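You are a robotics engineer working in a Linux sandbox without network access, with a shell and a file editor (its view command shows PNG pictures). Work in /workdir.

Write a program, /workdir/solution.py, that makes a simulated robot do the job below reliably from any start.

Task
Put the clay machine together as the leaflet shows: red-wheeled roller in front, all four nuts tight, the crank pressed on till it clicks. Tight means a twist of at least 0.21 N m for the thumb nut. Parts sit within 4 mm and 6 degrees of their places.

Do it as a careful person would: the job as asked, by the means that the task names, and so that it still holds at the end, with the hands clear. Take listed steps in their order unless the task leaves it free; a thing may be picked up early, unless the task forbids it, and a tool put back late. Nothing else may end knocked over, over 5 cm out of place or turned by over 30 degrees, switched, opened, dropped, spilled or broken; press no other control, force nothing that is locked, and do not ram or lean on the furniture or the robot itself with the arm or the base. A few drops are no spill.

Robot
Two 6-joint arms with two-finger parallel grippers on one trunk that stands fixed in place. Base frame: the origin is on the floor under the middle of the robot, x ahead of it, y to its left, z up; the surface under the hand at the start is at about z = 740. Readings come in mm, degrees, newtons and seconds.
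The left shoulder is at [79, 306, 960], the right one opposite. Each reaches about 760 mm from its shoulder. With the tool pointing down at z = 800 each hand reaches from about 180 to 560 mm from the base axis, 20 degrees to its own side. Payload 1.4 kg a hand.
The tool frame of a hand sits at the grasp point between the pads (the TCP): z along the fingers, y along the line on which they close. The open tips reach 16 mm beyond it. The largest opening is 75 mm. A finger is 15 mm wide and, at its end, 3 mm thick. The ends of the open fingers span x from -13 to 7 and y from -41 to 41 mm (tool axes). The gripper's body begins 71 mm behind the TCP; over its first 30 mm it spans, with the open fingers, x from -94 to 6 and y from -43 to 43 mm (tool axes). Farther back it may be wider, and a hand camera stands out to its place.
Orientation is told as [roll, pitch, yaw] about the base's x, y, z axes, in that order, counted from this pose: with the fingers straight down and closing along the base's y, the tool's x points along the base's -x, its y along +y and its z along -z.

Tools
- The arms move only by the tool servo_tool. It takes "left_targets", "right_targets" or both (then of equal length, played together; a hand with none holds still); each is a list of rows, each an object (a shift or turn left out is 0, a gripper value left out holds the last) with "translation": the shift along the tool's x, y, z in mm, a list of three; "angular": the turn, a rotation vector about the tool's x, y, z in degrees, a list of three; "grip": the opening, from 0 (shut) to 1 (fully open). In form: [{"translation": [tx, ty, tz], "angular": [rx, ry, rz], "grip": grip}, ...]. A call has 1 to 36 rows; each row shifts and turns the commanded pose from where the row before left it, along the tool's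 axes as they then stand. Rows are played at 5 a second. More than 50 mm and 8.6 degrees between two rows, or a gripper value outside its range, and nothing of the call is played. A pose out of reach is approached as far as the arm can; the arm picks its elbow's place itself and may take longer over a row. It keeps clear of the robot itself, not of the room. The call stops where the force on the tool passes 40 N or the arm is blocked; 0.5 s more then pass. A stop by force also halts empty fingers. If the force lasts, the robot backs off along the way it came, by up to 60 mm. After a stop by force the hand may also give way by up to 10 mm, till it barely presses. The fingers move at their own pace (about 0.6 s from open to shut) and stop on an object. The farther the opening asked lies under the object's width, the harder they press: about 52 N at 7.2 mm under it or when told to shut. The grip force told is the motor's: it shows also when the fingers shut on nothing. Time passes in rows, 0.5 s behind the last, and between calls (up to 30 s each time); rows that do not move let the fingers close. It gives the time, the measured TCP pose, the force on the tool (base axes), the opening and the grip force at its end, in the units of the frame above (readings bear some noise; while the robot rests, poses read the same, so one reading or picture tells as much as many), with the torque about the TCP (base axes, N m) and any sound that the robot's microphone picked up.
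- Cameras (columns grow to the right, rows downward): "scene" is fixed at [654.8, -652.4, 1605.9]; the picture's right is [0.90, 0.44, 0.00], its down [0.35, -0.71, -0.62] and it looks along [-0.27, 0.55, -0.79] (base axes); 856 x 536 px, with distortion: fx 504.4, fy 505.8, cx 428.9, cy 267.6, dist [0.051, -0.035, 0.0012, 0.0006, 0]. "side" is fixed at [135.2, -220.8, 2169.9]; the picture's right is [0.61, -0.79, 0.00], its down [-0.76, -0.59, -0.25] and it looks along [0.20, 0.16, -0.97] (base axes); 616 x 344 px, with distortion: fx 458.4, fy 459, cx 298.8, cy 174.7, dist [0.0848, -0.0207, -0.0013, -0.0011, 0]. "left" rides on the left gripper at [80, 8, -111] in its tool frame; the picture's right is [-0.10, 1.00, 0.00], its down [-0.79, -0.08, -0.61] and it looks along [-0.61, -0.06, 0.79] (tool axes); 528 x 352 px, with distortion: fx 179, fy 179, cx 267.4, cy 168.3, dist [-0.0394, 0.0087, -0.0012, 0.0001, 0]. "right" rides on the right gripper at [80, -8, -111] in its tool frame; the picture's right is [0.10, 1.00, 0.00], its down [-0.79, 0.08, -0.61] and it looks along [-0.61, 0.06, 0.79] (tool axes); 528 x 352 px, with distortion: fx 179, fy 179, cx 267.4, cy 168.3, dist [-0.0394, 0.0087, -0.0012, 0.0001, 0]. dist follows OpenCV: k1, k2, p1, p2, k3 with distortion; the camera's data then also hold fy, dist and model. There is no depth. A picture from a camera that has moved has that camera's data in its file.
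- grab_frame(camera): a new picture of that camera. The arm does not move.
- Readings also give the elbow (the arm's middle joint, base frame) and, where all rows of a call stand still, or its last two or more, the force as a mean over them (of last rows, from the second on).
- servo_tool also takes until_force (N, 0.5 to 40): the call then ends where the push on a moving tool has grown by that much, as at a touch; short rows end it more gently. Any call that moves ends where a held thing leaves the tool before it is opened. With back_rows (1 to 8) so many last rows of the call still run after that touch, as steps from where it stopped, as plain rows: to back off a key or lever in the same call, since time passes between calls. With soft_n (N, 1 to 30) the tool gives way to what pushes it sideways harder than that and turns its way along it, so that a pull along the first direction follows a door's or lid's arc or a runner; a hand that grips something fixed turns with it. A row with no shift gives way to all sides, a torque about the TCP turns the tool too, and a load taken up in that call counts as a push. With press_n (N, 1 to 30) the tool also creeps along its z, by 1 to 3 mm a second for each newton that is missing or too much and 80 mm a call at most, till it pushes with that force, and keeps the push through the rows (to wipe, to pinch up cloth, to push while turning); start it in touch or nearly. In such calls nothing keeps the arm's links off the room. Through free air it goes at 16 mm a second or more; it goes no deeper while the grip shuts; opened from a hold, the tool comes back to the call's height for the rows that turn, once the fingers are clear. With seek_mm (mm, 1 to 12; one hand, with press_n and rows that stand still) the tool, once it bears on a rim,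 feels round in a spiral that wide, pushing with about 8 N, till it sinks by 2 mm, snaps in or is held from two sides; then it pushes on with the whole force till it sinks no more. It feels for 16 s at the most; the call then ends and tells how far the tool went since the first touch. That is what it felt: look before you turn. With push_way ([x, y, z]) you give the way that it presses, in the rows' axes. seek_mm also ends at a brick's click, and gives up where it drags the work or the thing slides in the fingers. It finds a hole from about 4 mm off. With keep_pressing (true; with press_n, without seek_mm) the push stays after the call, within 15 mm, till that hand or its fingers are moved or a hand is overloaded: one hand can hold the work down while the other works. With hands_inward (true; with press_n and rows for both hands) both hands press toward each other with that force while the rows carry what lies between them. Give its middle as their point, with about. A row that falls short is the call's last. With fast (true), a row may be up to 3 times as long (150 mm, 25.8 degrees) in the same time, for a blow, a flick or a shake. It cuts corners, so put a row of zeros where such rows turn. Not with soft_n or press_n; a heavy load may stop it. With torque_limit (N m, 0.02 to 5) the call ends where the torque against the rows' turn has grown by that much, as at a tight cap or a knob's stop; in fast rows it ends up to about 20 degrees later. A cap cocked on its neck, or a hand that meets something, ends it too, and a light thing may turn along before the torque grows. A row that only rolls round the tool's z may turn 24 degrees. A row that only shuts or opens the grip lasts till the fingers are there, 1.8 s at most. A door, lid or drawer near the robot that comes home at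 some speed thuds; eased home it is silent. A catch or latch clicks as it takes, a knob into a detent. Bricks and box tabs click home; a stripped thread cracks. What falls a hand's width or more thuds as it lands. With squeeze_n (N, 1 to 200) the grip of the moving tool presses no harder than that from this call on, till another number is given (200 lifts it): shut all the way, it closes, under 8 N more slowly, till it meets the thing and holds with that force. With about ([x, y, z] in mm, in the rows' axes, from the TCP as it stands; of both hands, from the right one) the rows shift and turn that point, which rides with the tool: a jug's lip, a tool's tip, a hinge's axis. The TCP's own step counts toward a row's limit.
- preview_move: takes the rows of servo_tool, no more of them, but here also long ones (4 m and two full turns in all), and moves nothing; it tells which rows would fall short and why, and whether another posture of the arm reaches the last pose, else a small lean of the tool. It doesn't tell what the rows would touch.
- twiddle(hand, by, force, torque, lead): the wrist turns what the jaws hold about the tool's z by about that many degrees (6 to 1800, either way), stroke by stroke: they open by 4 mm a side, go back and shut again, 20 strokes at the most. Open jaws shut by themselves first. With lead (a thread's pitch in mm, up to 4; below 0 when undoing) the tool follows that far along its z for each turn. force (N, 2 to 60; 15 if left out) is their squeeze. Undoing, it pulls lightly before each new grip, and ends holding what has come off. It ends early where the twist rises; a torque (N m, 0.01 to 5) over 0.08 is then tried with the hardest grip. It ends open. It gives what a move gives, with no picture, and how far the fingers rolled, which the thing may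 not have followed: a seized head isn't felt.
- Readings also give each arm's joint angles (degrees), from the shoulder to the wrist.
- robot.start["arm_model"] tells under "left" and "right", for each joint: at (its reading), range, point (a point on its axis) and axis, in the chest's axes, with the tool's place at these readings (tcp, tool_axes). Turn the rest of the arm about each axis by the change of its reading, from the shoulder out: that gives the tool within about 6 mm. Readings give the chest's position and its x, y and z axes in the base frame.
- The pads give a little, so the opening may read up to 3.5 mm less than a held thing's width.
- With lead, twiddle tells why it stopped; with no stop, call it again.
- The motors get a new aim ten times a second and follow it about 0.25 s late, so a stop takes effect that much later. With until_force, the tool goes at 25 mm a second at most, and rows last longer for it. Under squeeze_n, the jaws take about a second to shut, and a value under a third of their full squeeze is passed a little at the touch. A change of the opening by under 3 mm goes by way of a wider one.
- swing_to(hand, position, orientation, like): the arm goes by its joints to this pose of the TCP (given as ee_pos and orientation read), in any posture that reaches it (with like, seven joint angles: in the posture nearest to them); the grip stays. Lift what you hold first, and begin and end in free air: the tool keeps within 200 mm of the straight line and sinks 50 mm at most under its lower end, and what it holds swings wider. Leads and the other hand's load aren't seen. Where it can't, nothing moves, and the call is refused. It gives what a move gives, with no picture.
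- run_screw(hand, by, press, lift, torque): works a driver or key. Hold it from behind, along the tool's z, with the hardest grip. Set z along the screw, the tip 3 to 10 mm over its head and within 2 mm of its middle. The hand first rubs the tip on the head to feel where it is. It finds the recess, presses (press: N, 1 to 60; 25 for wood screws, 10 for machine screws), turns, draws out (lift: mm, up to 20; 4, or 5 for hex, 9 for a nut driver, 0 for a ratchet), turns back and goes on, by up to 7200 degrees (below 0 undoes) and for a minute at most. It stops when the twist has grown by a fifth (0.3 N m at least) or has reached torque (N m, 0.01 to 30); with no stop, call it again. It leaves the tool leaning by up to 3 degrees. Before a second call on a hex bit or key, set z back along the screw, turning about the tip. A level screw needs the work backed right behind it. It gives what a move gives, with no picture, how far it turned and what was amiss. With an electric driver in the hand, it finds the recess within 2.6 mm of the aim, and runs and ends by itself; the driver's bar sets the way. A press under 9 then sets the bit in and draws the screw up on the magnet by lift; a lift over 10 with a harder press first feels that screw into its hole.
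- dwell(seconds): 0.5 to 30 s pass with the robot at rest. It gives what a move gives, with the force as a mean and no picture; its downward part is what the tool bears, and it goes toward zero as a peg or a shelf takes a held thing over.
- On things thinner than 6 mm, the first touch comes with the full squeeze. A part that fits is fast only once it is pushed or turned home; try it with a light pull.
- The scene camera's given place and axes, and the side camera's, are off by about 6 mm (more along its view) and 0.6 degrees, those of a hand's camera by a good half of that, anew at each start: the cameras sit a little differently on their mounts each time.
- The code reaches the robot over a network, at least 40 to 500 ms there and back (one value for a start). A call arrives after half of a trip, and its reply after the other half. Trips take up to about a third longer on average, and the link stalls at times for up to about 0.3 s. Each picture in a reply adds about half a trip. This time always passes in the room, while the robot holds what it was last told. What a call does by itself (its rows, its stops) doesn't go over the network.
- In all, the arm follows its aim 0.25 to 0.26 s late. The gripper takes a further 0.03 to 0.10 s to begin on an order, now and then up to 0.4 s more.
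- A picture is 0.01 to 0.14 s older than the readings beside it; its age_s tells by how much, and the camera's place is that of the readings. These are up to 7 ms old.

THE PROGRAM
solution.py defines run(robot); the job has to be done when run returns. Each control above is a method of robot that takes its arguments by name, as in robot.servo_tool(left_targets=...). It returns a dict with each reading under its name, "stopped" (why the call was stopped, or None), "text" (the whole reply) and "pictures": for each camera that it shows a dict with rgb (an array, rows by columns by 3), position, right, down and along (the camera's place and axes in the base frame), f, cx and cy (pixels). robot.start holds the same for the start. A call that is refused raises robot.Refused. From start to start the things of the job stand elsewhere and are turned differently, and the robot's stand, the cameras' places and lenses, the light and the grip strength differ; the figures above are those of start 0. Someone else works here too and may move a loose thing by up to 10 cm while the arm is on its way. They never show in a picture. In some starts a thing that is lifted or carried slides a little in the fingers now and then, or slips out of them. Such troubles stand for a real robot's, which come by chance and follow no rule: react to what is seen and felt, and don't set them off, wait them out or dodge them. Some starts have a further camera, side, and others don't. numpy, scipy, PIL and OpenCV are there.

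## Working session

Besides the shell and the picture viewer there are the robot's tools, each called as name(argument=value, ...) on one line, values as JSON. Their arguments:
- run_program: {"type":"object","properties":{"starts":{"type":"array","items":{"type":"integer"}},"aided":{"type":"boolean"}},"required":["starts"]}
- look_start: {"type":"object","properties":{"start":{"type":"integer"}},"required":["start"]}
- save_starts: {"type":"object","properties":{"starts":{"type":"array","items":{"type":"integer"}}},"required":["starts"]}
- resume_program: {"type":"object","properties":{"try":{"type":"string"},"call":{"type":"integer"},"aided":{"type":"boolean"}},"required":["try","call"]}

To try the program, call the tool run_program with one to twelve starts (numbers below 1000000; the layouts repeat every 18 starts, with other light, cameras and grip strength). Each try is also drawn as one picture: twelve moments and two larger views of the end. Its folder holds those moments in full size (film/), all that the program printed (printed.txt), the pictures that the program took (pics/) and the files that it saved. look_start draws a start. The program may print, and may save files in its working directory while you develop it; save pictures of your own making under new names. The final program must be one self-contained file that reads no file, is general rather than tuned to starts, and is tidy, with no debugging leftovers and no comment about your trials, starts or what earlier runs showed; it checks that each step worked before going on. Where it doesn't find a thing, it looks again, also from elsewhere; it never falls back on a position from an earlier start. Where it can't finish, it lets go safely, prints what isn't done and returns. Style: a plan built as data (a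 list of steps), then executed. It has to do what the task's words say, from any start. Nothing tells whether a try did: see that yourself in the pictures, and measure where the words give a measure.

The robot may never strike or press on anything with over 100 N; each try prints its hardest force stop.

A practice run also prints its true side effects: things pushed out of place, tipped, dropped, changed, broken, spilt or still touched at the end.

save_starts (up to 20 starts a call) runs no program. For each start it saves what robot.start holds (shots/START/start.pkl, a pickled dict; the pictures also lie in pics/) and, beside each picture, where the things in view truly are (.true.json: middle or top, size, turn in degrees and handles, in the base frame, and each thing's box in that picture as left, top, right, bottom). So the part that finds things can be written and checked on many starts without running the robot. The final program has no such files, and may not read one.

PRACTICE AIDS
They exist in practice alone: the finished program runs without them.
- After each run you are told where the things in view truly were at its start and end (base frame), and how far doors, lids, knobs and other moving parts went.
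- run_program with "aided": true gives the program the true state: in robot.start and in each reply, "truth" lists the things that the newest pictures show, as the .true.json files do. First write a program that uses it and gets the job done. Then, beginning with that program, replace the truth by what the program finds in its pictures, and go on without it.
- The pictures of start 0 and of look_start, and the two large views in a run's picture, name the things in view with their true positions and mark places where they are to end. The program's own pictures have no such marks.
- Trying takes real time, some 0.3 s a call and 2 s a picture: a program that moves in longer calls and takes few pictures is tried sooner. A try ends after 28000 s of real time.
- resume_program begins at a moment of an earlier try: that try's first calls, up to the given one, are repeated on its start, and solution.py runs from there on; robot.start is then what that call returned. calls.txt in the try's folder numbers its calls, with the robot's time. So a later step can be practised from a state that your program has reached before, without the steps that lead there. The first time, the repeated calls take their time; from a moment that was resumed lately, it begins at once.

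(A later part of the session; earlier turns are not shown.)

```bash
cd /workdir; cat src/32_calibration.py src/35_finding.py src/40_hand.py
```

```text
# ---------------------------------------------------------------- where the hand truly is

class Calibration:
    """Learns, from sightings of the machine's frame, how one arm differs from its readings.

    The unknowns are the place of the arm's base, each joint's offset, scale and play, and the tool's seat.
    """

    BASE, OFFSET, SCALE, PLAY, SEAT = (slice(6 * i, 6 * i + 6) for i in range(5))
    USUAL = np.r_[np.zeros(12), [0.008, 0.01, 0.005, 0, 0, 0], [-0.18, -0.08, 0, 0, -0.08, -0.12], np.zeros(6)]
    SPREAD = np.r_[spread([11, 11, 7], [0.3, 0.3, 0.8]), [1.2, 1.2, 1.2, 4, 4, 4], [0.008] * 6,
                   [0.1, 0.06, 0.03, 0.05, 0.1, 0.1], spread(0.8, 0.3)]

    def __init__(self, linkage, pivot):
        self.linkage, self.pivot = linkage, pivot
        self.levers = np.radians(linkage.jacobian(linkage.zero)[:3])
        self.values = self.USUAL.copy()
        self.covariance = np.diag(self.SPREAD ** 2)
        self.sightings = []

    def ends(self, values):
        """The base's and the seat's corrections; the base takes back most of what the offsets shift the tool by."""
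        base = self.pivot @ nudge(values[self.BASE]) @ inverse(self.pivot)
        return pose(-self.levers @ values[self.OFFSET]) @ base, nudge(values[self.SEAT])

    def true_angles(self, angles, slack, values):
        return (angles + values[self.OFFSET] + values[self.SCALE] * (angles - self.linkage.zero)
                + values[self.PLAY] * slack)

    def tool(self, angles, slack=0, values=None):
        """The tool's true pose for read joint angles; slack tells on which side each joint's play lies."""
        values = self.values if values is None else values
        base, seat = self.ends(values)
        return base @ self.linkage.forward(self.true_angles(angles, slack, values)) @ seat

    def angles(self, tool, slack=0):
        """The joint readings at which the tool truly has the given pose."""
        values, zero = self.values, self.linkage.zero
        base, seat = self.ends(values)
        true = self.linkage.solve(inverse(base) @ tool @ inverse(seat))
        return zero + (true - zero - values[self.OFFSET] - values[self.PLAY] * slack) / (1 + values[self.SCALE])

    def slopes(self, angles, slack, held):
        """Where things at the poses held (tool axes) lie, and how that changes with each unknown."""
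        places = self.tool(angles, slack) @ held
        backs = np.linalg.inv(places)
        changes = [as_six(backs @ self.tool(angles, slack, self.values + step) @ held) / step.sum()
                   for step in np.diag(self.SPREAD * 1e-3)]
        return places, np.stack(changes, -1)

    def doubt(self, angles, slack, held):
        """The covariance, in its own axes, of the place of a thing that is seen from the tool."""
        slope = self.slopes(angles, slack, held)[1]
        return slope @ self.covariance @ slope.T + self.jitter(slope)

    def jitter(self, slopes):
        loose = 0.07 * slopes[..., self.OFFSET]
        return loose @ np.swapaxes(loose, -1, -2) + np.diag(spread(0.3, 0.06) ** 2)

    def learn(self, angles, slack, held, covariance, place):
        """Takes in that a thing at a known place was seen at the pose held, in the tool's axes."""
        self.sightings.append((angles, slack, held, 3 * covariance, inverse(place)))
        angles, slack, held, covariances, backs = map(np.array, zip(*self.sightings))
        trust = np.ones(len(angles))
        for round_ in range(5):
            places, slopes = self.slopes(angles, slack, held)
            misses = as_six(backs @ places)
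            weights = np.linalg.inv(covariances + self.jitter(slopes))
            if round_ > 1:
                trust = 1 / (1 + np.einsum("ni,nij,nj->n", misses, weights, misses) / 15)
            weighted = trust[:, None, None] * np.swapaxes(slopes, 1, 2) @ weights
            self.covariance = np.linalg.inv((weighted @ slopes).sum(0) + np.diag(self.SPREAD ** -2))
            pull = np.einsum("nij,nj->i", weighted, misses) + (self.values - self.USUAL) / self.SPREAD ** 2
            self.values = self.values - self.covariance @ pull
# ---------------------------------------------------------------- finding things on the table

def table_search(view, shape, centre, reach, yaws, keep=2):
    """The most promising level places of a shape near a point."""
    back = inverse(view.camera)
    step = 2.2 * carry(back, centre)[2] / view.focal[0]
    grid = lattice(span(reach, step), span(reach, step), [0])
    found = []
    for yaw in yaws:
        place = back @ flat_pose(*centre, yaw)
        points, tangents = view.visible_edges(shape, place)
        if len(points) >= 12:
            some = thin_out(len(points), 120)
            seen = carry(place, points[some])
            pixels = view.project(seen + (grid @ back[:3, :3].T)[:, None])
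            scores = view.edge_score(pixels, view.normals(seen, tangents[some] @ place[:3, :3].T), 2.0)
            found.append((scores.max(), flat_pose(*(centre + grid[scores.argmax()]), yaw)))
    return [place for _, place in sorted(found, key=lambda pair: -pair[0])[:keep]]


def frames_in(view):
    """Places at which the frame fits the teal patches of a picture, each with its score."""
    red, green, blue = np.moveaxis(view.rgb.astype(float), -1, 0)
    teal = (green - red > 0.22 * green + 3) & (blue > 0.7 * green) & (blue < 1.25 * green)
    teal = cv2.morphologyEx(teal.astype(np.uint8) * view.free, cv2.MORPH_CLOSE, np.ones((3, 3)))
    _, _, sizes, middles = cv2.connectedComponentsWithStats(teal)
    for patch in 1 + np.argsort(-sizes[1:, cv2.CC_STAT_AREA])[:3]:
        ray, eye = view.camera[:3, :3] @ view.rays(middles[patch])[0], view.camera[:3, 3]
        centre = eye + ray * (TABLE + 25 - eye[2]) / ray[2] - 25 * EZ
        if ray[2] < 0 and np.hypot(*centre[:2]) < 850:
            for guess in table_search(view, FRAME.shape, centre, 45, np.arange(-70, 71, 5)):
                for shift in (0, -18, 18):
                    fit = fit_shape(view, FRAME.shape, inverse(view.camera) @ guess @ pose((0, shift, 0)),
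                                    spread([20, 20, 1], [0.3, 0.3, 10]))
                    if fit.score > 0.45:
                        yield fit.score, levelled(view.camera @ fit.place, TABLE)


def leaflet_in(views, frame):
    """The place, behind the frame, at which the leaflet's outline fits the pictures best."""
    centre, yaws = carry(frame, (270, 0, 0)), yaw_of(frame) + span(12, 3)
    places = [place for view in views for place in table_search(view, LEAFLET.shape, centre, 170, yaws, 1)]

    def fits(place):
        return [fit_shape(view, LEAFLET.shape, inverse(view.camera) @ place, spread([6, 6, 2], [0.3, 0.3, 2]))
                for view in views]

    best = max(map(fits, places), key=lambda found: sum(max(fit.support, 0) for fit in found))
    fit, view = max(zip(best, views), key=lambda pair: pair[0].support)
    return levelled(view.camera @ fit.place, TABLE)


def ramp(values, low, high):
    return np.clip((values - low) / (high - low), 0, 1)


def tints_of(view, frame):
    """How clearly each pixel has each of the parts' colours, judged against the table's."""
    logs = np.log(cv2.GaussianBlur(view.rgb.astype(np.float32), (0, 0), 0.6) + 8)
    ground = carry(inverse(view.camera) @ frame, lattice(np.arange(-220, 170, 8), span(450, 8), [0]))
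    ground = ground[view.shows(ground)]
    table = view.sample(logs, view.project(ground)) if len(ground) > 30 else logs[view.free > 0]
    red, green, blue = np.moveaxis(logs - np.median(table, axis=0), -1, 0)
    light, warm, yellow = (red + green + blue) / 3, red - green, green - blue
    plain = ramp(abs(warm), 0.25, 0.12) * ramp(abs(yellow + 0.04), 0.3, 0.16)
    return {"red": ramp(warm, 0.35, 0.6), "blue": ramp(yellow, -0.22, -0.42), "brass": ramp(yellow, 0.32, 0.48),
            "teal": ramp(warm, -0.25, -0.42) * ramp(yellow, -0.35, -0.2), "dark": plain * ramp(light, -0.35, -0.6),
            "pale": plain * ramp(light, -0.1, 0.15), "grey": plain * ramp(light, -1.0, -0.6),
            "table": plain * ramp(abs(light), 0.6, 0.35)}


def paint_share(view, place, colour, spots):
    """How well the picture has a colour at the spots of a part that lies at a place (camera axes)."""
    spots = carry(place, spots)
    spots = spots[view.shows(spots)]
    return view.sample(view.tints[colour], view.project(spots)).mean() if len(spots) else 0.5


def surround(kind):
    """Spots on the table all around a part."""
    angles, low, high = np.arange(24) * np.pi / 12, kind.shape.low, kind.shape.high
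    ring = (low + high)[:2] / 2 + np.c_[np.cos(angles), np.sin(angles)] * ((high - low)[:2] / 2 + 22)
    return np.c_[ring, np.full(len(ring), -kind.rest)]


@cache
def outline_of(kind):
    """Points and directions of a part's outline as it is seen from above."""
    eye = np.array([0, 0, 5000.0])
    points, tangents = kind.shape.contours(eye)
    keep = (abs(points[:, 2] - kind.top) < 1) & (abs(tangents[:, 2]) < 0.5) & ~kind.shape.hides(eye, points)
    some = np.flatnonzero(keep)[thin_out(keep.sum(), 48)]
    return points[some], tangents[some]


def likely_places(view, kind, area, reach):
    """Slides a part's outline and colour over the table as the picture shows it; gives the best level places.

    The search covers reach (x, y) millimetres to either side of the pose area.
    """
    cell, pad = 3, 38
    rows, columns = (2 * (np.array(reach) // cell + pad) + 1).astype(int)
    grid = lattice((np.arange(rows) - rows // 2) * cell, (np.arange(columns) - columns // 2) * cell, [kind.rest + kind.top])
    plane = inverse(view.camera) @ area
    seen = carry(plane, grid)
    shown = np.flatnonzero(view.shows(seen) & (np.linalg.norm(seen, axis=1) < 4.5 * view.focal[0]))
    if len(shown) < 100:
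        return []
    pixels = view.project(seen[shown])
    slopes = [view.project(seen[shown] + plane[:3, axis]) - pixels for axis in (0, 1)]
    layers = np.zeros((9, rows * columns), np.float32)
    for way, angle in enumerate(np.arange(8) * np.pi / 8):
        along = np.cos(angle) * slopes[0] + np.sin(angle) * slopes[1]
        layers[way, shown] = view.edge_score(pixels[:, None], along[:, None, ::-1] * [-1, 1], 1.6)
    layers[8, shown] = view.tints[kind.paint[0]][tuple(np.rint(pixels[:, ::-1]).astype(int).T)]
    layers = layers.reshape(9, rows, columns)

    def gather(ways, points):
        total = np.zeros((rows - 2 * pad, columns - 2 * pad), np.float32)
        for way, (i, j) in zip(ways, np.rint(points[:, :2] / cell).astype(int)):
            total += layers[way, pad + i:rows - pad + i, pad + j:columns - pad + j]
        return total / len(points)

    points, tangents = outline_of(kind)
    step = np.degrees(6 / np.linalg.norm(points[:, :2], axis=1).max())
    yaws, scores = np.arange(0, 360 / len(kind.turns), step), []
    for yaw in yaws:
        rotation = turn(EZ, yaw).T
        ways = np.rint(np.arctan2(*(tangents @ rotation)[:, 1::-1].T) * 8 / np.pi).astype(int) % 8
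        scores.append((gather(ways, points @ rotation) + 0.05) * gather([8] * len(points), kind.paint[1] @ rotation))
    best, turned = np.max(scores, axis=0), np.argmax(scores, axis=0)
    places = []
    while len(places) < kind.count + 2 and best.max() > 0.11:
        i, j = np.unravel_index(best.argmax(), best.shape)
        places.append(area @ flat_pose(*grid[(i + pad) * columns + j + pad, :2], kind.rest, yaws[turned[i, j]]))
        best[max(i - 6, 0):i + 7, max(j - 6, 0):j + 7] = 0
    return places


def parts_in(view, kinds, area, reach, standing):
    """Loose parts that a picture seems to show, each with how convincing it is; standing things may hide them."""
    back = inverse(view.camera)
    screens = [(thing.kind.shape, back @ thing.place) for thing in standing]
    for kind in kinds:
        for place in likely_places(view, kind, area, reach):
            if not any(Thing(kind, place).overlaps(thing, 4 if thing.kind is LEAFLET else -1) for thing in standing):
                fit = max((fit_shape(view, kind.shape, back @ place @ flat_pose(0, 0, 0, flip),
                                     spread([6, 6, 1.5], [0.7, 0.7, 5]), screens)
                           for flip in ((0, 180) if kind is COVER else (0,))), key=lambda fit: fit.support)
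                whole = len(view.visible_edges(kind.shape, fit.place, whole=True)[0])
                merit = (fit.score - 0.3) * min(fit.count / (0.8 * whole + 4), 1) ** 2
                merit *= paint_share(view, fit.place, *kind.paint)
                if kind.paint[0] not in ("red", "blue"):
                    merit *= ramp(paint_share(view, fit.place, "table", surround(kind)), 0.3, 0.55)
                if merit > 0.04:
                    yield merit, Thing(kind, levelled(view.camera @ fit.place, TABLE + kind.rest))


def alike(a, b):
    """Whether two sightings may be of one and the same part."""
    period = 360 / len(a.kind.turns)
    twist = abs(wrap((yaw_of(a.place) - yaw_of(b.place)) * 360 / period)) * period / 360
    return a.kind is b.kind and a.distance(b.place) < 18 and twist < 12


def agree_on(sightings, wanted):
    """The most convincing parts that do not overlap; wanted gives the number of each kind."""
    groups = []
    for merit, thing in sorted(sightings, key=lambda sighting: -sighting[0]):
        group = next((group for group in groups if alike(group[0][1], thing)), None)
        if group is None:
            groups.append(group := [])
        group.append((merit, thing))
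    chosen = []
    for merit, thing in sorted(((sum(merit * 0.6 ** rank for rank, (merit, _) in enumerate(group)), group[0][1])
                                for group in groups), key=lambda pair: -pair[0]):
        thing.merit = merit  # dev
        room = sum(other.kind is thing.kind for other in chosen) < wanted[thing.kind]
        if merit > 0.13 and room and not any(thing.overlaps(other) for other in chosen):
            chosen.append(thing)
    return chosen
# ---------------------------------------------------------------- a hand with its camera

class Setback(Exception):
    """Something did not go as planned; the step may be tried again."""


def tool_pose(position, azimuth, pitch=0.0, roll=0.0):
    """The fingers point down, pitched forward toward the azimuth; roll tilts the line on which they close."""
    return pose(position, turn(EZ, azimuth) @ turn(EX, roll) @ turn(EY, -pitch) * [-1, 1, -1])


class Hand:
    """One arm, steered by where its tool truly is."""

    CRUISE = TABLE + 205

    def __init__(self, robot, side):
        self.robot, self.side = robot, side
        self.drive = Drive(robot, side)
        self.linkage = self.drive.linkage
        self.calibration = Calibration(self.linkage, pose((500, 0, TABLE)))
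        self.parked = np.array([-45, -12, 107, 69, 90, 0.0])
        self.load = self.grasped = self.held = self.hold = None
        view, outline = View(robot.start["pictures"][side]), finger_outline(self.drive.width)
        guess = inverse(view.camera) @ read_pose(robot.start, side)
        fits = [fit_shape(view, outline, guess, spread(3, 0.4), start=s) for s in sweep(view, outline, guess, 3.5, 0)]
        self.mount = max(fits, key=lambda fit: fit.score, default=Fit(guess)).place

    def tool(self):
        return self.calibration.tool(self.drive.angles, self.drive.slack)

    def distance(self, point):
        """How far a point lies from the axis on which the whole arm turns."""
        return np.linalg.norm((point - self.linkage.points[0])[:2])

    def load_place(self):
        return self.tool() @ self.held

    def look(self):
        view = View(self.robot.grab_frame(camera=self.side)["pictures"][self.side])
        view.camera = self.tool() @ inverse(self.mount)
        view.mask_gripper(self.mount, self.drive.width)
        return view

    def room(self, tools):
        """The degrees that each joint has left at these poses, as it is read and as it truly stands."""
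        low, high = self.linkage.limits.T + [[4, 4, 28, 4, 8, 4], [-98, -4, -25, -4, -8, -4]]
        angles = np.array([self.calibration.angles(tools), self.linkage.solve(tools)])
        return np.minimum(angles - low, high - angles).min(0)

    def strain(self, tools):
        """How near its limits the arm is at these poses: zero at ease, infinite where it must not go."""
        room = self.room(tools) / [32, 8, 20, 8, 8, 8]
        return np.where(room < 0, np.inf, 2 * np.maximum(1 - room, 0) ** 2).sum(-1)

    def within_reach(self, tool):
        """The pose, drawn in toward the shoulder and tilted outward as far as the arm needs."""
        inward = unit((self.linkage.points[0] - tool[:3, 3]) * [1, 1, 0])
        steps, tilts = lattice(np.arange(-60, 240, 5), np.arange(0, 41, 2.5)).T
        rotations = Rotation.from_rotvec(np.outer(tilts, np.cross(EZ, inward)), degrees=True).as_matrix()
        choices = poses(tool[:3, 3] + np.outer(steps, inward), rotations @ tool[:3, :3])
        return choices[np.argmin(self.strain(choices) + abs(steps) / 25 + tilts / 8)]

    def line(self, start, end, pace):
        """Joint angles that take the tool straight from pose to pose, at about pace millimetres a row."""
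        first, last = self.calibration.angles(np.array([start, end]))
        count = max(np.linalg.norm(end[:3, 3] - start[:3, 3]) / pace, abs(last - first).max() / 6)
        share = eased(int(count) + 3)[:, None]
        arc = self.calibration.tool(first + share * (last - first))
        straight = start[:3, 3] + share * (end[:3, 3] - start[:3, 3])
        allowed = np.minimum(self.room(arc), 0) - 1
        for bow in np.linspace(0, 1, 6):
            tools = poses(straight + bow * (arc[:, :3, 3] - straight), arc[:, :3, :3])
            if (self.room(tools) > allowed).all():
                break
        return self.calibration.angles(tools, np.clip((last - first) / 0.3, -1, 1))

    def curve(self, tools):
        """Joint angles for a close sequence of poses."""
        return self.calibration.angles(tools, np.clip(np.gradient(self.calibration.angles(tools), axis=0) / 0.1, -1, 1))

    def glide(self, *targets, pace=10.0, grip=None, free=True):
        """Moves straight through the targets."""
        if self.room(np.array(targets)).min() < -2.5:
            raise Setback(f"the {self.side} arm cannot reach there")
        if self.drive.adrift:
            self.drive.anchor()
        corners = [self.tool(), *targets]
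        path = np.vstack([self.line(a, b, pace) for a, b in zip(corners, corners[1:])])
        if not self.drive.follow(path, grip, free):
            raise Setback(f"the {self.side} arm was stopped ({self.drive.reply['stopped']})")

    def travel(self, target, grip=None):
        """Goes to a pose high over everything that stands on the table."""
        hanging = 0 if self.load is None else -carry(target @ self.held, self.load.kind.shape.points)[:, 2].min() + target[2, 3]
        height = self.CRUISE + max(0, hanging - 35)
        corners = [self.within_reach(lifted(end, height - end[2, 3])) for end in (self.tool(), target)
                   if end[2, 3] < height - 15]
        self.glide(*corners, target, pace=25, grip=grip)

    def park(self):
        self.travel(self.calibration.tool(self.parked))

    def grip(self, width, **options):
        self.drive.send([self.drive.aim] * 2, {0: width}, **options)
        return self.drive.width
```

```bash
cd /workdir; cat src/45_grasps.py src/50_bench.py
```

```text
# ---------------------------------------------------------------- choosing how to take a part

PITCHES = np.arange(-15, 46, 7.5)


@dataclass(eq=False)
class Grip:
    tool: np.ndarray
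    spot: np.ndarray
    azimuth: float
    pitch: float
    width: float

    def askew(self, skew, roll, gap=0.0):
        """The tool's pose when turned about the hold by skew and tilted across the jaws by roll."""
        about = pose(self.spot + 5 * EZ, turn(EZ, self.azimuth))
        raised = (self.width + gap) / 2 * abs(np.sin(np.radians(roll)))
        return lifted(about @ pose(rotation=turn(EZ, skew) @ turn(EX, roll)) @ inverse(about) @ self.tool, 0.7 * raised)


@cache
def grips_of(holds):
    """All ways to use these holds: the tool's pose in the part's axes, the hold and the pitch."""
    grips = []
    for (spot, azimuth, width), pitch in product(holds, PITCHES):
        tool = tool_pose((0, 0, 0), azimuth, pitch)
        drop = -carry(tool, np.vstack(finger_sections(0, 1)))[:, 2].min()
        tool[:3, 3] = spot + drop * EZ - 0.15 * pitch * turn(EZ, azimuth)[:, 0]
        grips.append(Grip(tool, np.array(spot, float), azimuth, pitch, width))
    return grips


def clearance(points, things):
    return min([30.0, *(thing.gap(points) for thing in things)])


def crowding(gap, wanted):
    return np.inf if gap < 0.2 * wanted else max(0.0, 1 - gap / wanted) ** 2 * 3


def cheapest(costs, extra, most=40):
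    """The lowest sum of a known cost and one that is dear to find out, and its index."""
    best, choice = np.inf, None
    for index in np.argsort(costs)[:most]:
        if costs[index] >= best:
            break
        total = costs[index] + extra(index)
        if total < best:
            best, choice = total, index
    return best, choice


@dataclass(eq=False)
class Way:
    """A tool pose for taking or setting down a part, with the part's place and what speaks against it."""

    cost: float = np.inf
    tool: np.ndarray = None
    place: np.ndarray = None
    opening: float = 75.0


def way_to_take(hand, thing, grip, others):
    kind = thing.kind
    tilts = list(product(span(kind.skew, 9), span(max(16, kind.lean), 4)))
    places = np.array([thing.place @ flat_pose(0, 0, 0, angle) for angle in kind.turns])
    tools = (places[:, None] @ np.array([grip.askew(*tilt) for tilt in tilts])).reshape(-1, 4, 4)
    skews, rolls = np.tile(tilts, (len(places), 1)).T
    costs = hand.strain(tools) + (skews / 22) ** 2 + (rolls / 9) ** 2
    needed = grip.width / np.cos(np.radians(skews)) + 24 * abs(np.tan(np.radians(skews)))
    openings = np.minimum(needed + kind.opening, 75).round()

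    def crowded(index):
        points = carry(tools[index], gripper_points(openings[index]))
        body = points[np.linalg.norm(points - tools[index, :3, 3], axis=1) > 60]
        swung = carry(tools[index] @ inverse(grip.askew(0, rolls[index])), kind.shape.points[::5])
        return (crowding(min(clearance(points, others), thing.gap(body), body[:, 2].min() - TABLE), 12)
                + 4 * (skews[index] != 0 and clearance(swung, others) < 2))

    cost, index = cheapest(costs, crowded)
    return Way() if index is None else Way(cost, tools[index], places[index // len(tilts)], openings[index])


def way_to_set(hand, kind, grip, goal, others, rise):
    """The best way to bring a part straight down to its goal from rise mm above it."""
    rolls = span(kind.lean, 2)
    places = np.array([goal @ flat_pose(0, 0, 0, angle) for angle in kind.turns])
    tools = (places[:, None] @ np.array([grip.askew(0, roll) for roll in rolls])).reshape(-1, 4, 4)
    costs = np.maximum(hand.strain(tools), hand.strain(lifted(tools, rise))) + np.tile(rolls / 7, len(places)) ** 2

    def crowded(index):
        points = carry(tools[index], gripper_points(round(grip.width + 6)))
        body = points[points[:, 2] > tools[index, 2, 3] + 12]
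        return crowding(min(clearance(body, others), body[:, 2].min() - TABLE), 8)

    cost, index = cheapest(costs, crowded)
    return Way() if index is None else Way(cost, tools[index], places[index // len(rolls)])


@dataclass(eq=False)
class Carry:
    """One trip of a part in one hand; spot is a free place on the table, if it does not go to the machine."""

    cost: float
    hand: Hand = None
    thing: Thing = None
    grip: Grip = None
    spot: np.ndarray = None


def free_spots(thing, others, ground):
    """Level places for a part, within the ground that is known to be table and well clear of other things."""
    low, high = ground.min_bound, ground.max_bound
    spots = []
    for x, y, yaw in lattice(np.arange(low[0], high[0], 30), np.arange(low[1], high[1], 30), np.arange(0, 360, 30)):
        place = flat_pose(x, y, TABLE + thing.kind.rest, yaw)
        outline = carry(place, thing.kind.shape.points[::6])
        if (outline[:, :2] @ ground.equations[:, :2].T + ground.equations[:, 2]).max() < 0:
            if clearance(outline, others) > 22:
                spots.append(place)
    return np.array(spots).reshape(-1, 4, 4)


def plan_carry(hands, thing, holds, others, setting, ground):
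    """The first trip of the best way to the machine: straight there, or by a stop on the table.

    setting(hand, grip) gives the cost of fitting the part with that grip.
    """
    options = list(product(hands, grips_of(holds)))
    habit = np.array([((grip.pitch - 20) / 30) ** 2 + np.hypot(*grip.spot[:2]) / 50 for _, grip in options])
    taking = habit + [way_to_take(hand, thing, grip, others).cost for hand, grip in options]
    proper = len(grips_of(thing.kind.holds))
    fitting = habit + [setting(hand, grip) if grip in grips_of(holds)[:proper] else np.inf for hand, grip in options]
    best = np.argmin(taking + fitting)
    direct = Carry(taking[best] + fitting[best], options[best][0], thing, options[best][1])
    detour = taking.min() + fitting.min() + 3
    spots = free_spots(thing, others, ground) if detour < direct.cost else []
    if len(spots) == 0:
        return direct
    there = np.array([hand.strain(spots @ grip.tool) for hand, grip in options])
    first, second = there + taking[:, None], there + fitting[:, None]

    def crowded(index):
        ends = options[first[:, index].argmin()], options[second[:, index].argmin()]
        return sum(way_to_take(hand, Thing(thing.kind, spots[index]), grip, others).cost for hand, grip in ends)

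    trips = np.linalg.norm(spots[:, :2, 3] - thing.place[:2, 3], axis=1) / 400
    cost, index = cheapest(first.min(0) + second.min(0) + trips + 3, crowded)
    if cost >= direct.cost:
        return direct
    hand, grip = options[first[:, index].argmin()]
    return Carry(cost, hand, thing, grip, spots[index])
# ---------------------------------------------------------------- keeping track of the table

# Where a hand looks: a point in the machine's axes, then the hand's swing, pitch and distance.
BEARINGS = [((0, 10, 50), 0, 20, 205), ((0, 10, 50), 65, 15, 170), ((0, 10, 50), -60, 20, 170)]
LOOKOUTS = [((x, side * y, 0), 0, pitch, 215) for side in (1, -1) for x, y, pitch in ((0, 260, 0), (-160, 200, -5))]


class Bench:
    """The two hands, and what they know about the things on the table."""

    def __init__(self, robot):
        self.robot = robot
        self.hands = [Hand(robot, side) for side in ("left", "right")]
        self.fixed = {name: View(picture).camera for name, picture in robot.start["pictures"].items()
                      if name not in ("left", "right")}
        self.things, self.phantoms = [], []
        self.frame = self.ground = None

    def get_ready(self):
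        """Finds the frame, shows it to the hands from several sides, and finds the loose parts."""
        views = self.find_frame()
        self.things += [self.frame, Thing(LEAFLET, leaflet_in(views, self.frame.place), True)]
        self.hands = [hand for hand in self.hands if hand.distance(self.frame.place[:3, 3]) < 760]
        for hand in self.hands:
            for spot in BEARINGS:
                self.look_at(hand, *spot)
            views += [self.look_at(hand, *spot) for spot in LOOKOUTS if self.nearest_hand(spot[0]) is hand]
        self.take_stock(views)
        self.ground = ConvexHull(np.vstack([thing.points()[:, :2] for thing in self.things if thing.kind is not LEAFLET]))

    def overview(self):
        """New pictures from the cameras that are fixed in the room."""
        views = {name: View(self.robot.grab_frame(camera=name)["pictures"][name]) for name in self.fixed}
        for name, view in views.items():
            view.camera = self.fixed[name]
        return views

    def find_frame(self):
        """Places the frame, and lines the fixed cameras up with it; gives their pictures."""
        views = [(name, View(self.robot.start["pictures"][name])) for name in self.fixed]
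        for hand in self.hands:
            hand.park()
        views += self.overview().items()
        found = [(score, name, place) for name, view in views for score, place in frames_in(view)]
        for hand, heading in product(self.hands, (-30, 0, 35)):
            if not found:
                self.make_way(hand)
                hand.travel(hand.calibration.tool(np.r_[-heading * np.sign(hand.linkage.points[0, 1]), hand.parked[1:]]))
                found = [(score, hand.side, place) for score, place in frames_in(hand.look())]
        if not found:
            raise Setback("the machine's frame is nowhere to be seen")
        found.sort(key=lambda sighting: -sighting[0])
        self.robot.note(frames=found)  # dev
        self.frame = Thing(FRAME, found[0][2], True)
        for name in self.fixed:
            agreeing = [place for _, camera, place in found if camera == name and self.frame.distance(place) < 60]
            if agreeing:
                self.fixed[name] = self.frame.place @ inverse(agreeing[0]) @ self.fixed[name]
        for name, view in views:
            view.camera = self.fixed[name]
        return [view for _, view in views]

    def others(self, *things):
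        """All that stands or lies, but for the given things."""
        return [other for other in self.things if other not in things and all(other is not hand.load for hand in self.hands)]

    def nearest_hand(self, point):
        return min(self.hands, key=lambda hand: hand.distance(carry(self.frame.place, point)))

    def make_way(self, hand=None):
        """Takes the other hand out of the way of this one."""
        for other in self.hands:
            if other is not hand and abs(other.drive.angles - other.parked)[0] > 3:
                other.park()

    def screens(self, hand, view, *things):
        """What may hide things from a camera, as shapes with their places in the camera's axes."""
        back = inverse(view.camera)
        near = [(other.kind.shape, back @ other.place) for other in self.others(*things)
                if other.kind is not LEAFLET and other.distance(things[0].place) < 200]
        return near + ([] if hand.load in (None, *things) else [(hand.load.kind.shape, hand.mount @ hand.held)])

    def refit(self, hand, view, shape, place, screens, sigma):
        """Fits a shape near the place where it is believed to be; sigma is how far it may have moved."""
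        guess = inverse(view.camera) @ place
        doubt = hand.calibration.doubt(hand.drive.angles, hand.drive.slack, inverse(hand.mount) @ guess)
        doubt = 4 * doubt + np.diag(sigma ** 2)
        reach = 1.5 * np.degrees(np.sqrt(np.diag(doubt)[:3].max()) / np.linalg.norm(guess[:3, 3]))
        roll = 1.5 * np.degrees(np.sqrt(doubt[5, 5]))
        starts = [guess, *(sweep(view, shape, guess, min(reach, 12), min(roll, 9), screens) if reach > 1.2 else [])]
        return max((fit_shape(view, shape, guess, doubt, screens, start) for start in starts), key=lambda fit: fit.support)

    def learn(self, hand, view, fit, place, loose=0):
        hand.calibration.learn(hand.drive.angles, hand.drive.slack, inverse(hand.mount) @ fit.place,
                               fit.covariance + loose, place)
        view.camera = hand.tool() @ inverse(hand.mount)

    def observe(self, hand):
        """Takes a picture; where it shows the machine well, that tells where the hand truly is."""
        view = hand.look()
        snug = [thing for thing in self.others() if thing.fitted and thing.kind in (FRAME, BLOCK, KEEPER, BAR)]
        machine = Assembly((thing.kind.shape, inverse(self.frame.place) @ thing.place) for thing in snug)
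        fit = self.refit(hand, view, machine, self.frame.place, self.screens(hand, view, *snug), spread(1, 0.3))
        before = hand.tool()  # dev
        if fit.score > 0.42 and fit.count > 80:
            self.learn(hand, view, fit, self.frame.place)
        view.tints = tints_of(view, self.frame.place)
        self.robot.note(frame=(fit.score, fit.count), camera=view.camera, mount=hand.mount, moved=as_six(inverse(before) @ hand.tool()))  # dev
        return view

    def look_at(self, hand, point, swing, pitch, distance):
        """Takes a picture of a point (machine axes), with the hand swung sideways and pitched forward."""
        point = carry(self.frame.place, point)
        toward = point - hand.linkage.points[0]
        heading = np.degrees(np.arctan2(toward[1], toward[0]))
        self.make_way(hand)
        hand.travel(hand.within_reach(tool_pose(point, heading + swing, pitch) @ pose((-15, 0, -distance))))
        return self.observe(hand)

    def missing(self):
        """How many parts of each kind are not accounted for."""
        counts = {kind: kind.count - sum(thing.kind is kind for thing in self.things) for kind in PARTS}
        return {kind: count for kind, count in counts.items() if count > 0}

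    def take_stock(self, views):
        """Looks through pictures for the parts that are not accounted for."""
        wanted, sightings = self.missing(), []
        for view in views:
            view.tints = tints_of(view, self.frame.place)
            sightings += parts_in(view, wanted, self.frame.place @ pose((-20, 0, 0)), (290, 540), self.others())
        self.things += agree_on([(merit, thing) for merit, thing in sightings
                                 if sum(alike(thing, phantom) for phantom in self.phantoms) < 2], wanted)
        self.robot.note(stock=[(t.kind.name, t.place, t.merit) for t in self.things if t.kind in wanted and not t.fitted])  # dev

    def lose(self, thing):
        """Gives up the belief in a thing's place."""
        self.things.remove(thing)
        self.phantoms.append(thing)

    def search(self, kind):
        """Looks from one place after another until all parts of a kind are accounted for."""
        if kind in self.missing():
            self.make_way()
            self.take_stock(self.overview().values())
        for swing, spot in product((0, 40), LOOKOUTS):
            if kind in self.missing():
                self.take_stock([self.look_at(self.nearest_hand(spot[0]), spot[0], swing, *spot[2:])])

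    def locate(self, hand, view, thing, sigma):
        """Finds a lying part again in a picture."""
        kind, screens = thing.kind, self.screens(hand, view, thing)
        fit = self.refit(hand, view, kind.shape, thing.place, screens, sigma)
        if kind is COVER:
            reverse = self.refit(hand, view, kind.shape, thing.place @ flat_pose(0, 0, 0, 180), screens, sigma)
            self.robot.note(reverse=(fit.support, reverse.support))  # dev
            fit = reverse if reverse.support > 1.1 * fit.support else fit
        self.robot.note(part=(kind.name, fit.score, fit.count, view.camera @ fit.place), paint=paint_share(view, fit.place, *kind.paint))  # dev
        if fit.score + 0.15 * paint_share(view, fit.place, *kind.paint) < 0.47:
            return False
        level = np.diag(spread([99, 99, 0.4], [0.3, 0.3, 60]) ** 2)
        self.learn(hand, view, fit, levelled(view.camera @ fit.place, TABLE + kind.rest), level)
        lying = inverse(view.camera) @ levelled(view.camera @ fit.place, TABLE + kind.rest)
        fit = fit_shape(view, kind.shape, lying, spread([4, 4, 0.5], [0.3, 0.3, 2]), screens, fit.place, (1.2, 0.7))
        thing.place = levelled(view.camera @ fit.place, TABLE + kind.rest)
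        return True

    def check_load(self, hand, view):
        """Sees how the part sits between the pads, where it may have slid or swung."""
        shape, expected = hand.load.kind.shape, hand.mount @ hand.grasped
        down = unit(-hand.tool()[2, :3] * (1, 0, 1))
        pads = pose(rotation=np.c_[np.cross(EY, down), EY, down])
        within = inverse(hand.grasped) @ pads
        turned = np.kron(np.eye(2), within[:3, :3])
        turned[:3, 3:] = np.cross(np.eye(3), within[:3, 3]) @ within[:3, :3]
        rock = 2.5 if hand.hold.width > 30 else 0.6
        firm, loose = (turned @ np.diag(sigma ** 2) @ turned.T
                       for sigma in (spread([0.6, 0.3, 0.6], [rock, 0.5, rock]), spread([3, 0.4, 4], [rock, 7, rock])))

        def slide(x, z, swing):
            return hand.mount @ pads @ pose((x, 0, z), turn(EY, swing)) @ inverse(within)

        def merit(fit):
            drift = as_six(inverse(slide(0, 2, 0)) @ fit.place)
            return fit.support - drift @ np.linalg.solve(loose, drift)

        fit = fit_shape(view, shape, expected, firm, widths=(2, 1.2, 0.7))
        slid = max((fit_shape(view, shape, slide(0, 2, 0), loose, start=slide(*start))
                    for start in [*lattice([0], (0, 5, 10), (0, -8, 8)), *lattice((-4, 4), (-3, 4), [0])]), key=merit)
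        before = fit  # dev
        if slid.score > 0.35 and merit(slid) > 1.2 * fit.support + 3:
            fit, hand.grasped = slid, inverse(hand.mount) @ slid.place
        hand.held = inverse(hand.mount) @ fit.place
        self.robot.note(load=(hand.load.kind.name, fit.score, fit.count, hand.held, as_six(inverse(expected) @ fit.place), fit is slid, (before.support, slid.support), as_six(inverse(expected) @ slid.place)))  # dev
        return fit.score > 0.25

    def inspect(self, hand, thing, rise):
        """Where a part lies that was let go up to rise mm over its place in the machine."""
        view = self.observe(hand)
        guess, screens = inverse(view.camera) @ thing.place, self.screens(hand, view, thing)
        fits = [fit_shape(view, thing.kind.shape, guess @ pose((0, 0, height)), spread([1.2, 1.2, 5], [2, 2, 1.5]), screens)
                for height in np.arange(0, rise + 8, 8)]
        fit = max(fits, key=lambda fit: fit.support * (1.25 if fit is fits[0] else 1))
        self.robot.note(part=(thing.kind.name, fit.score, fit.count, view.camera @ fit.place), seen=as_six(inverse(guess) @ fit.place))  # dev
        return view.camera @ fit.place if fit.score > 0.35 else None
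```

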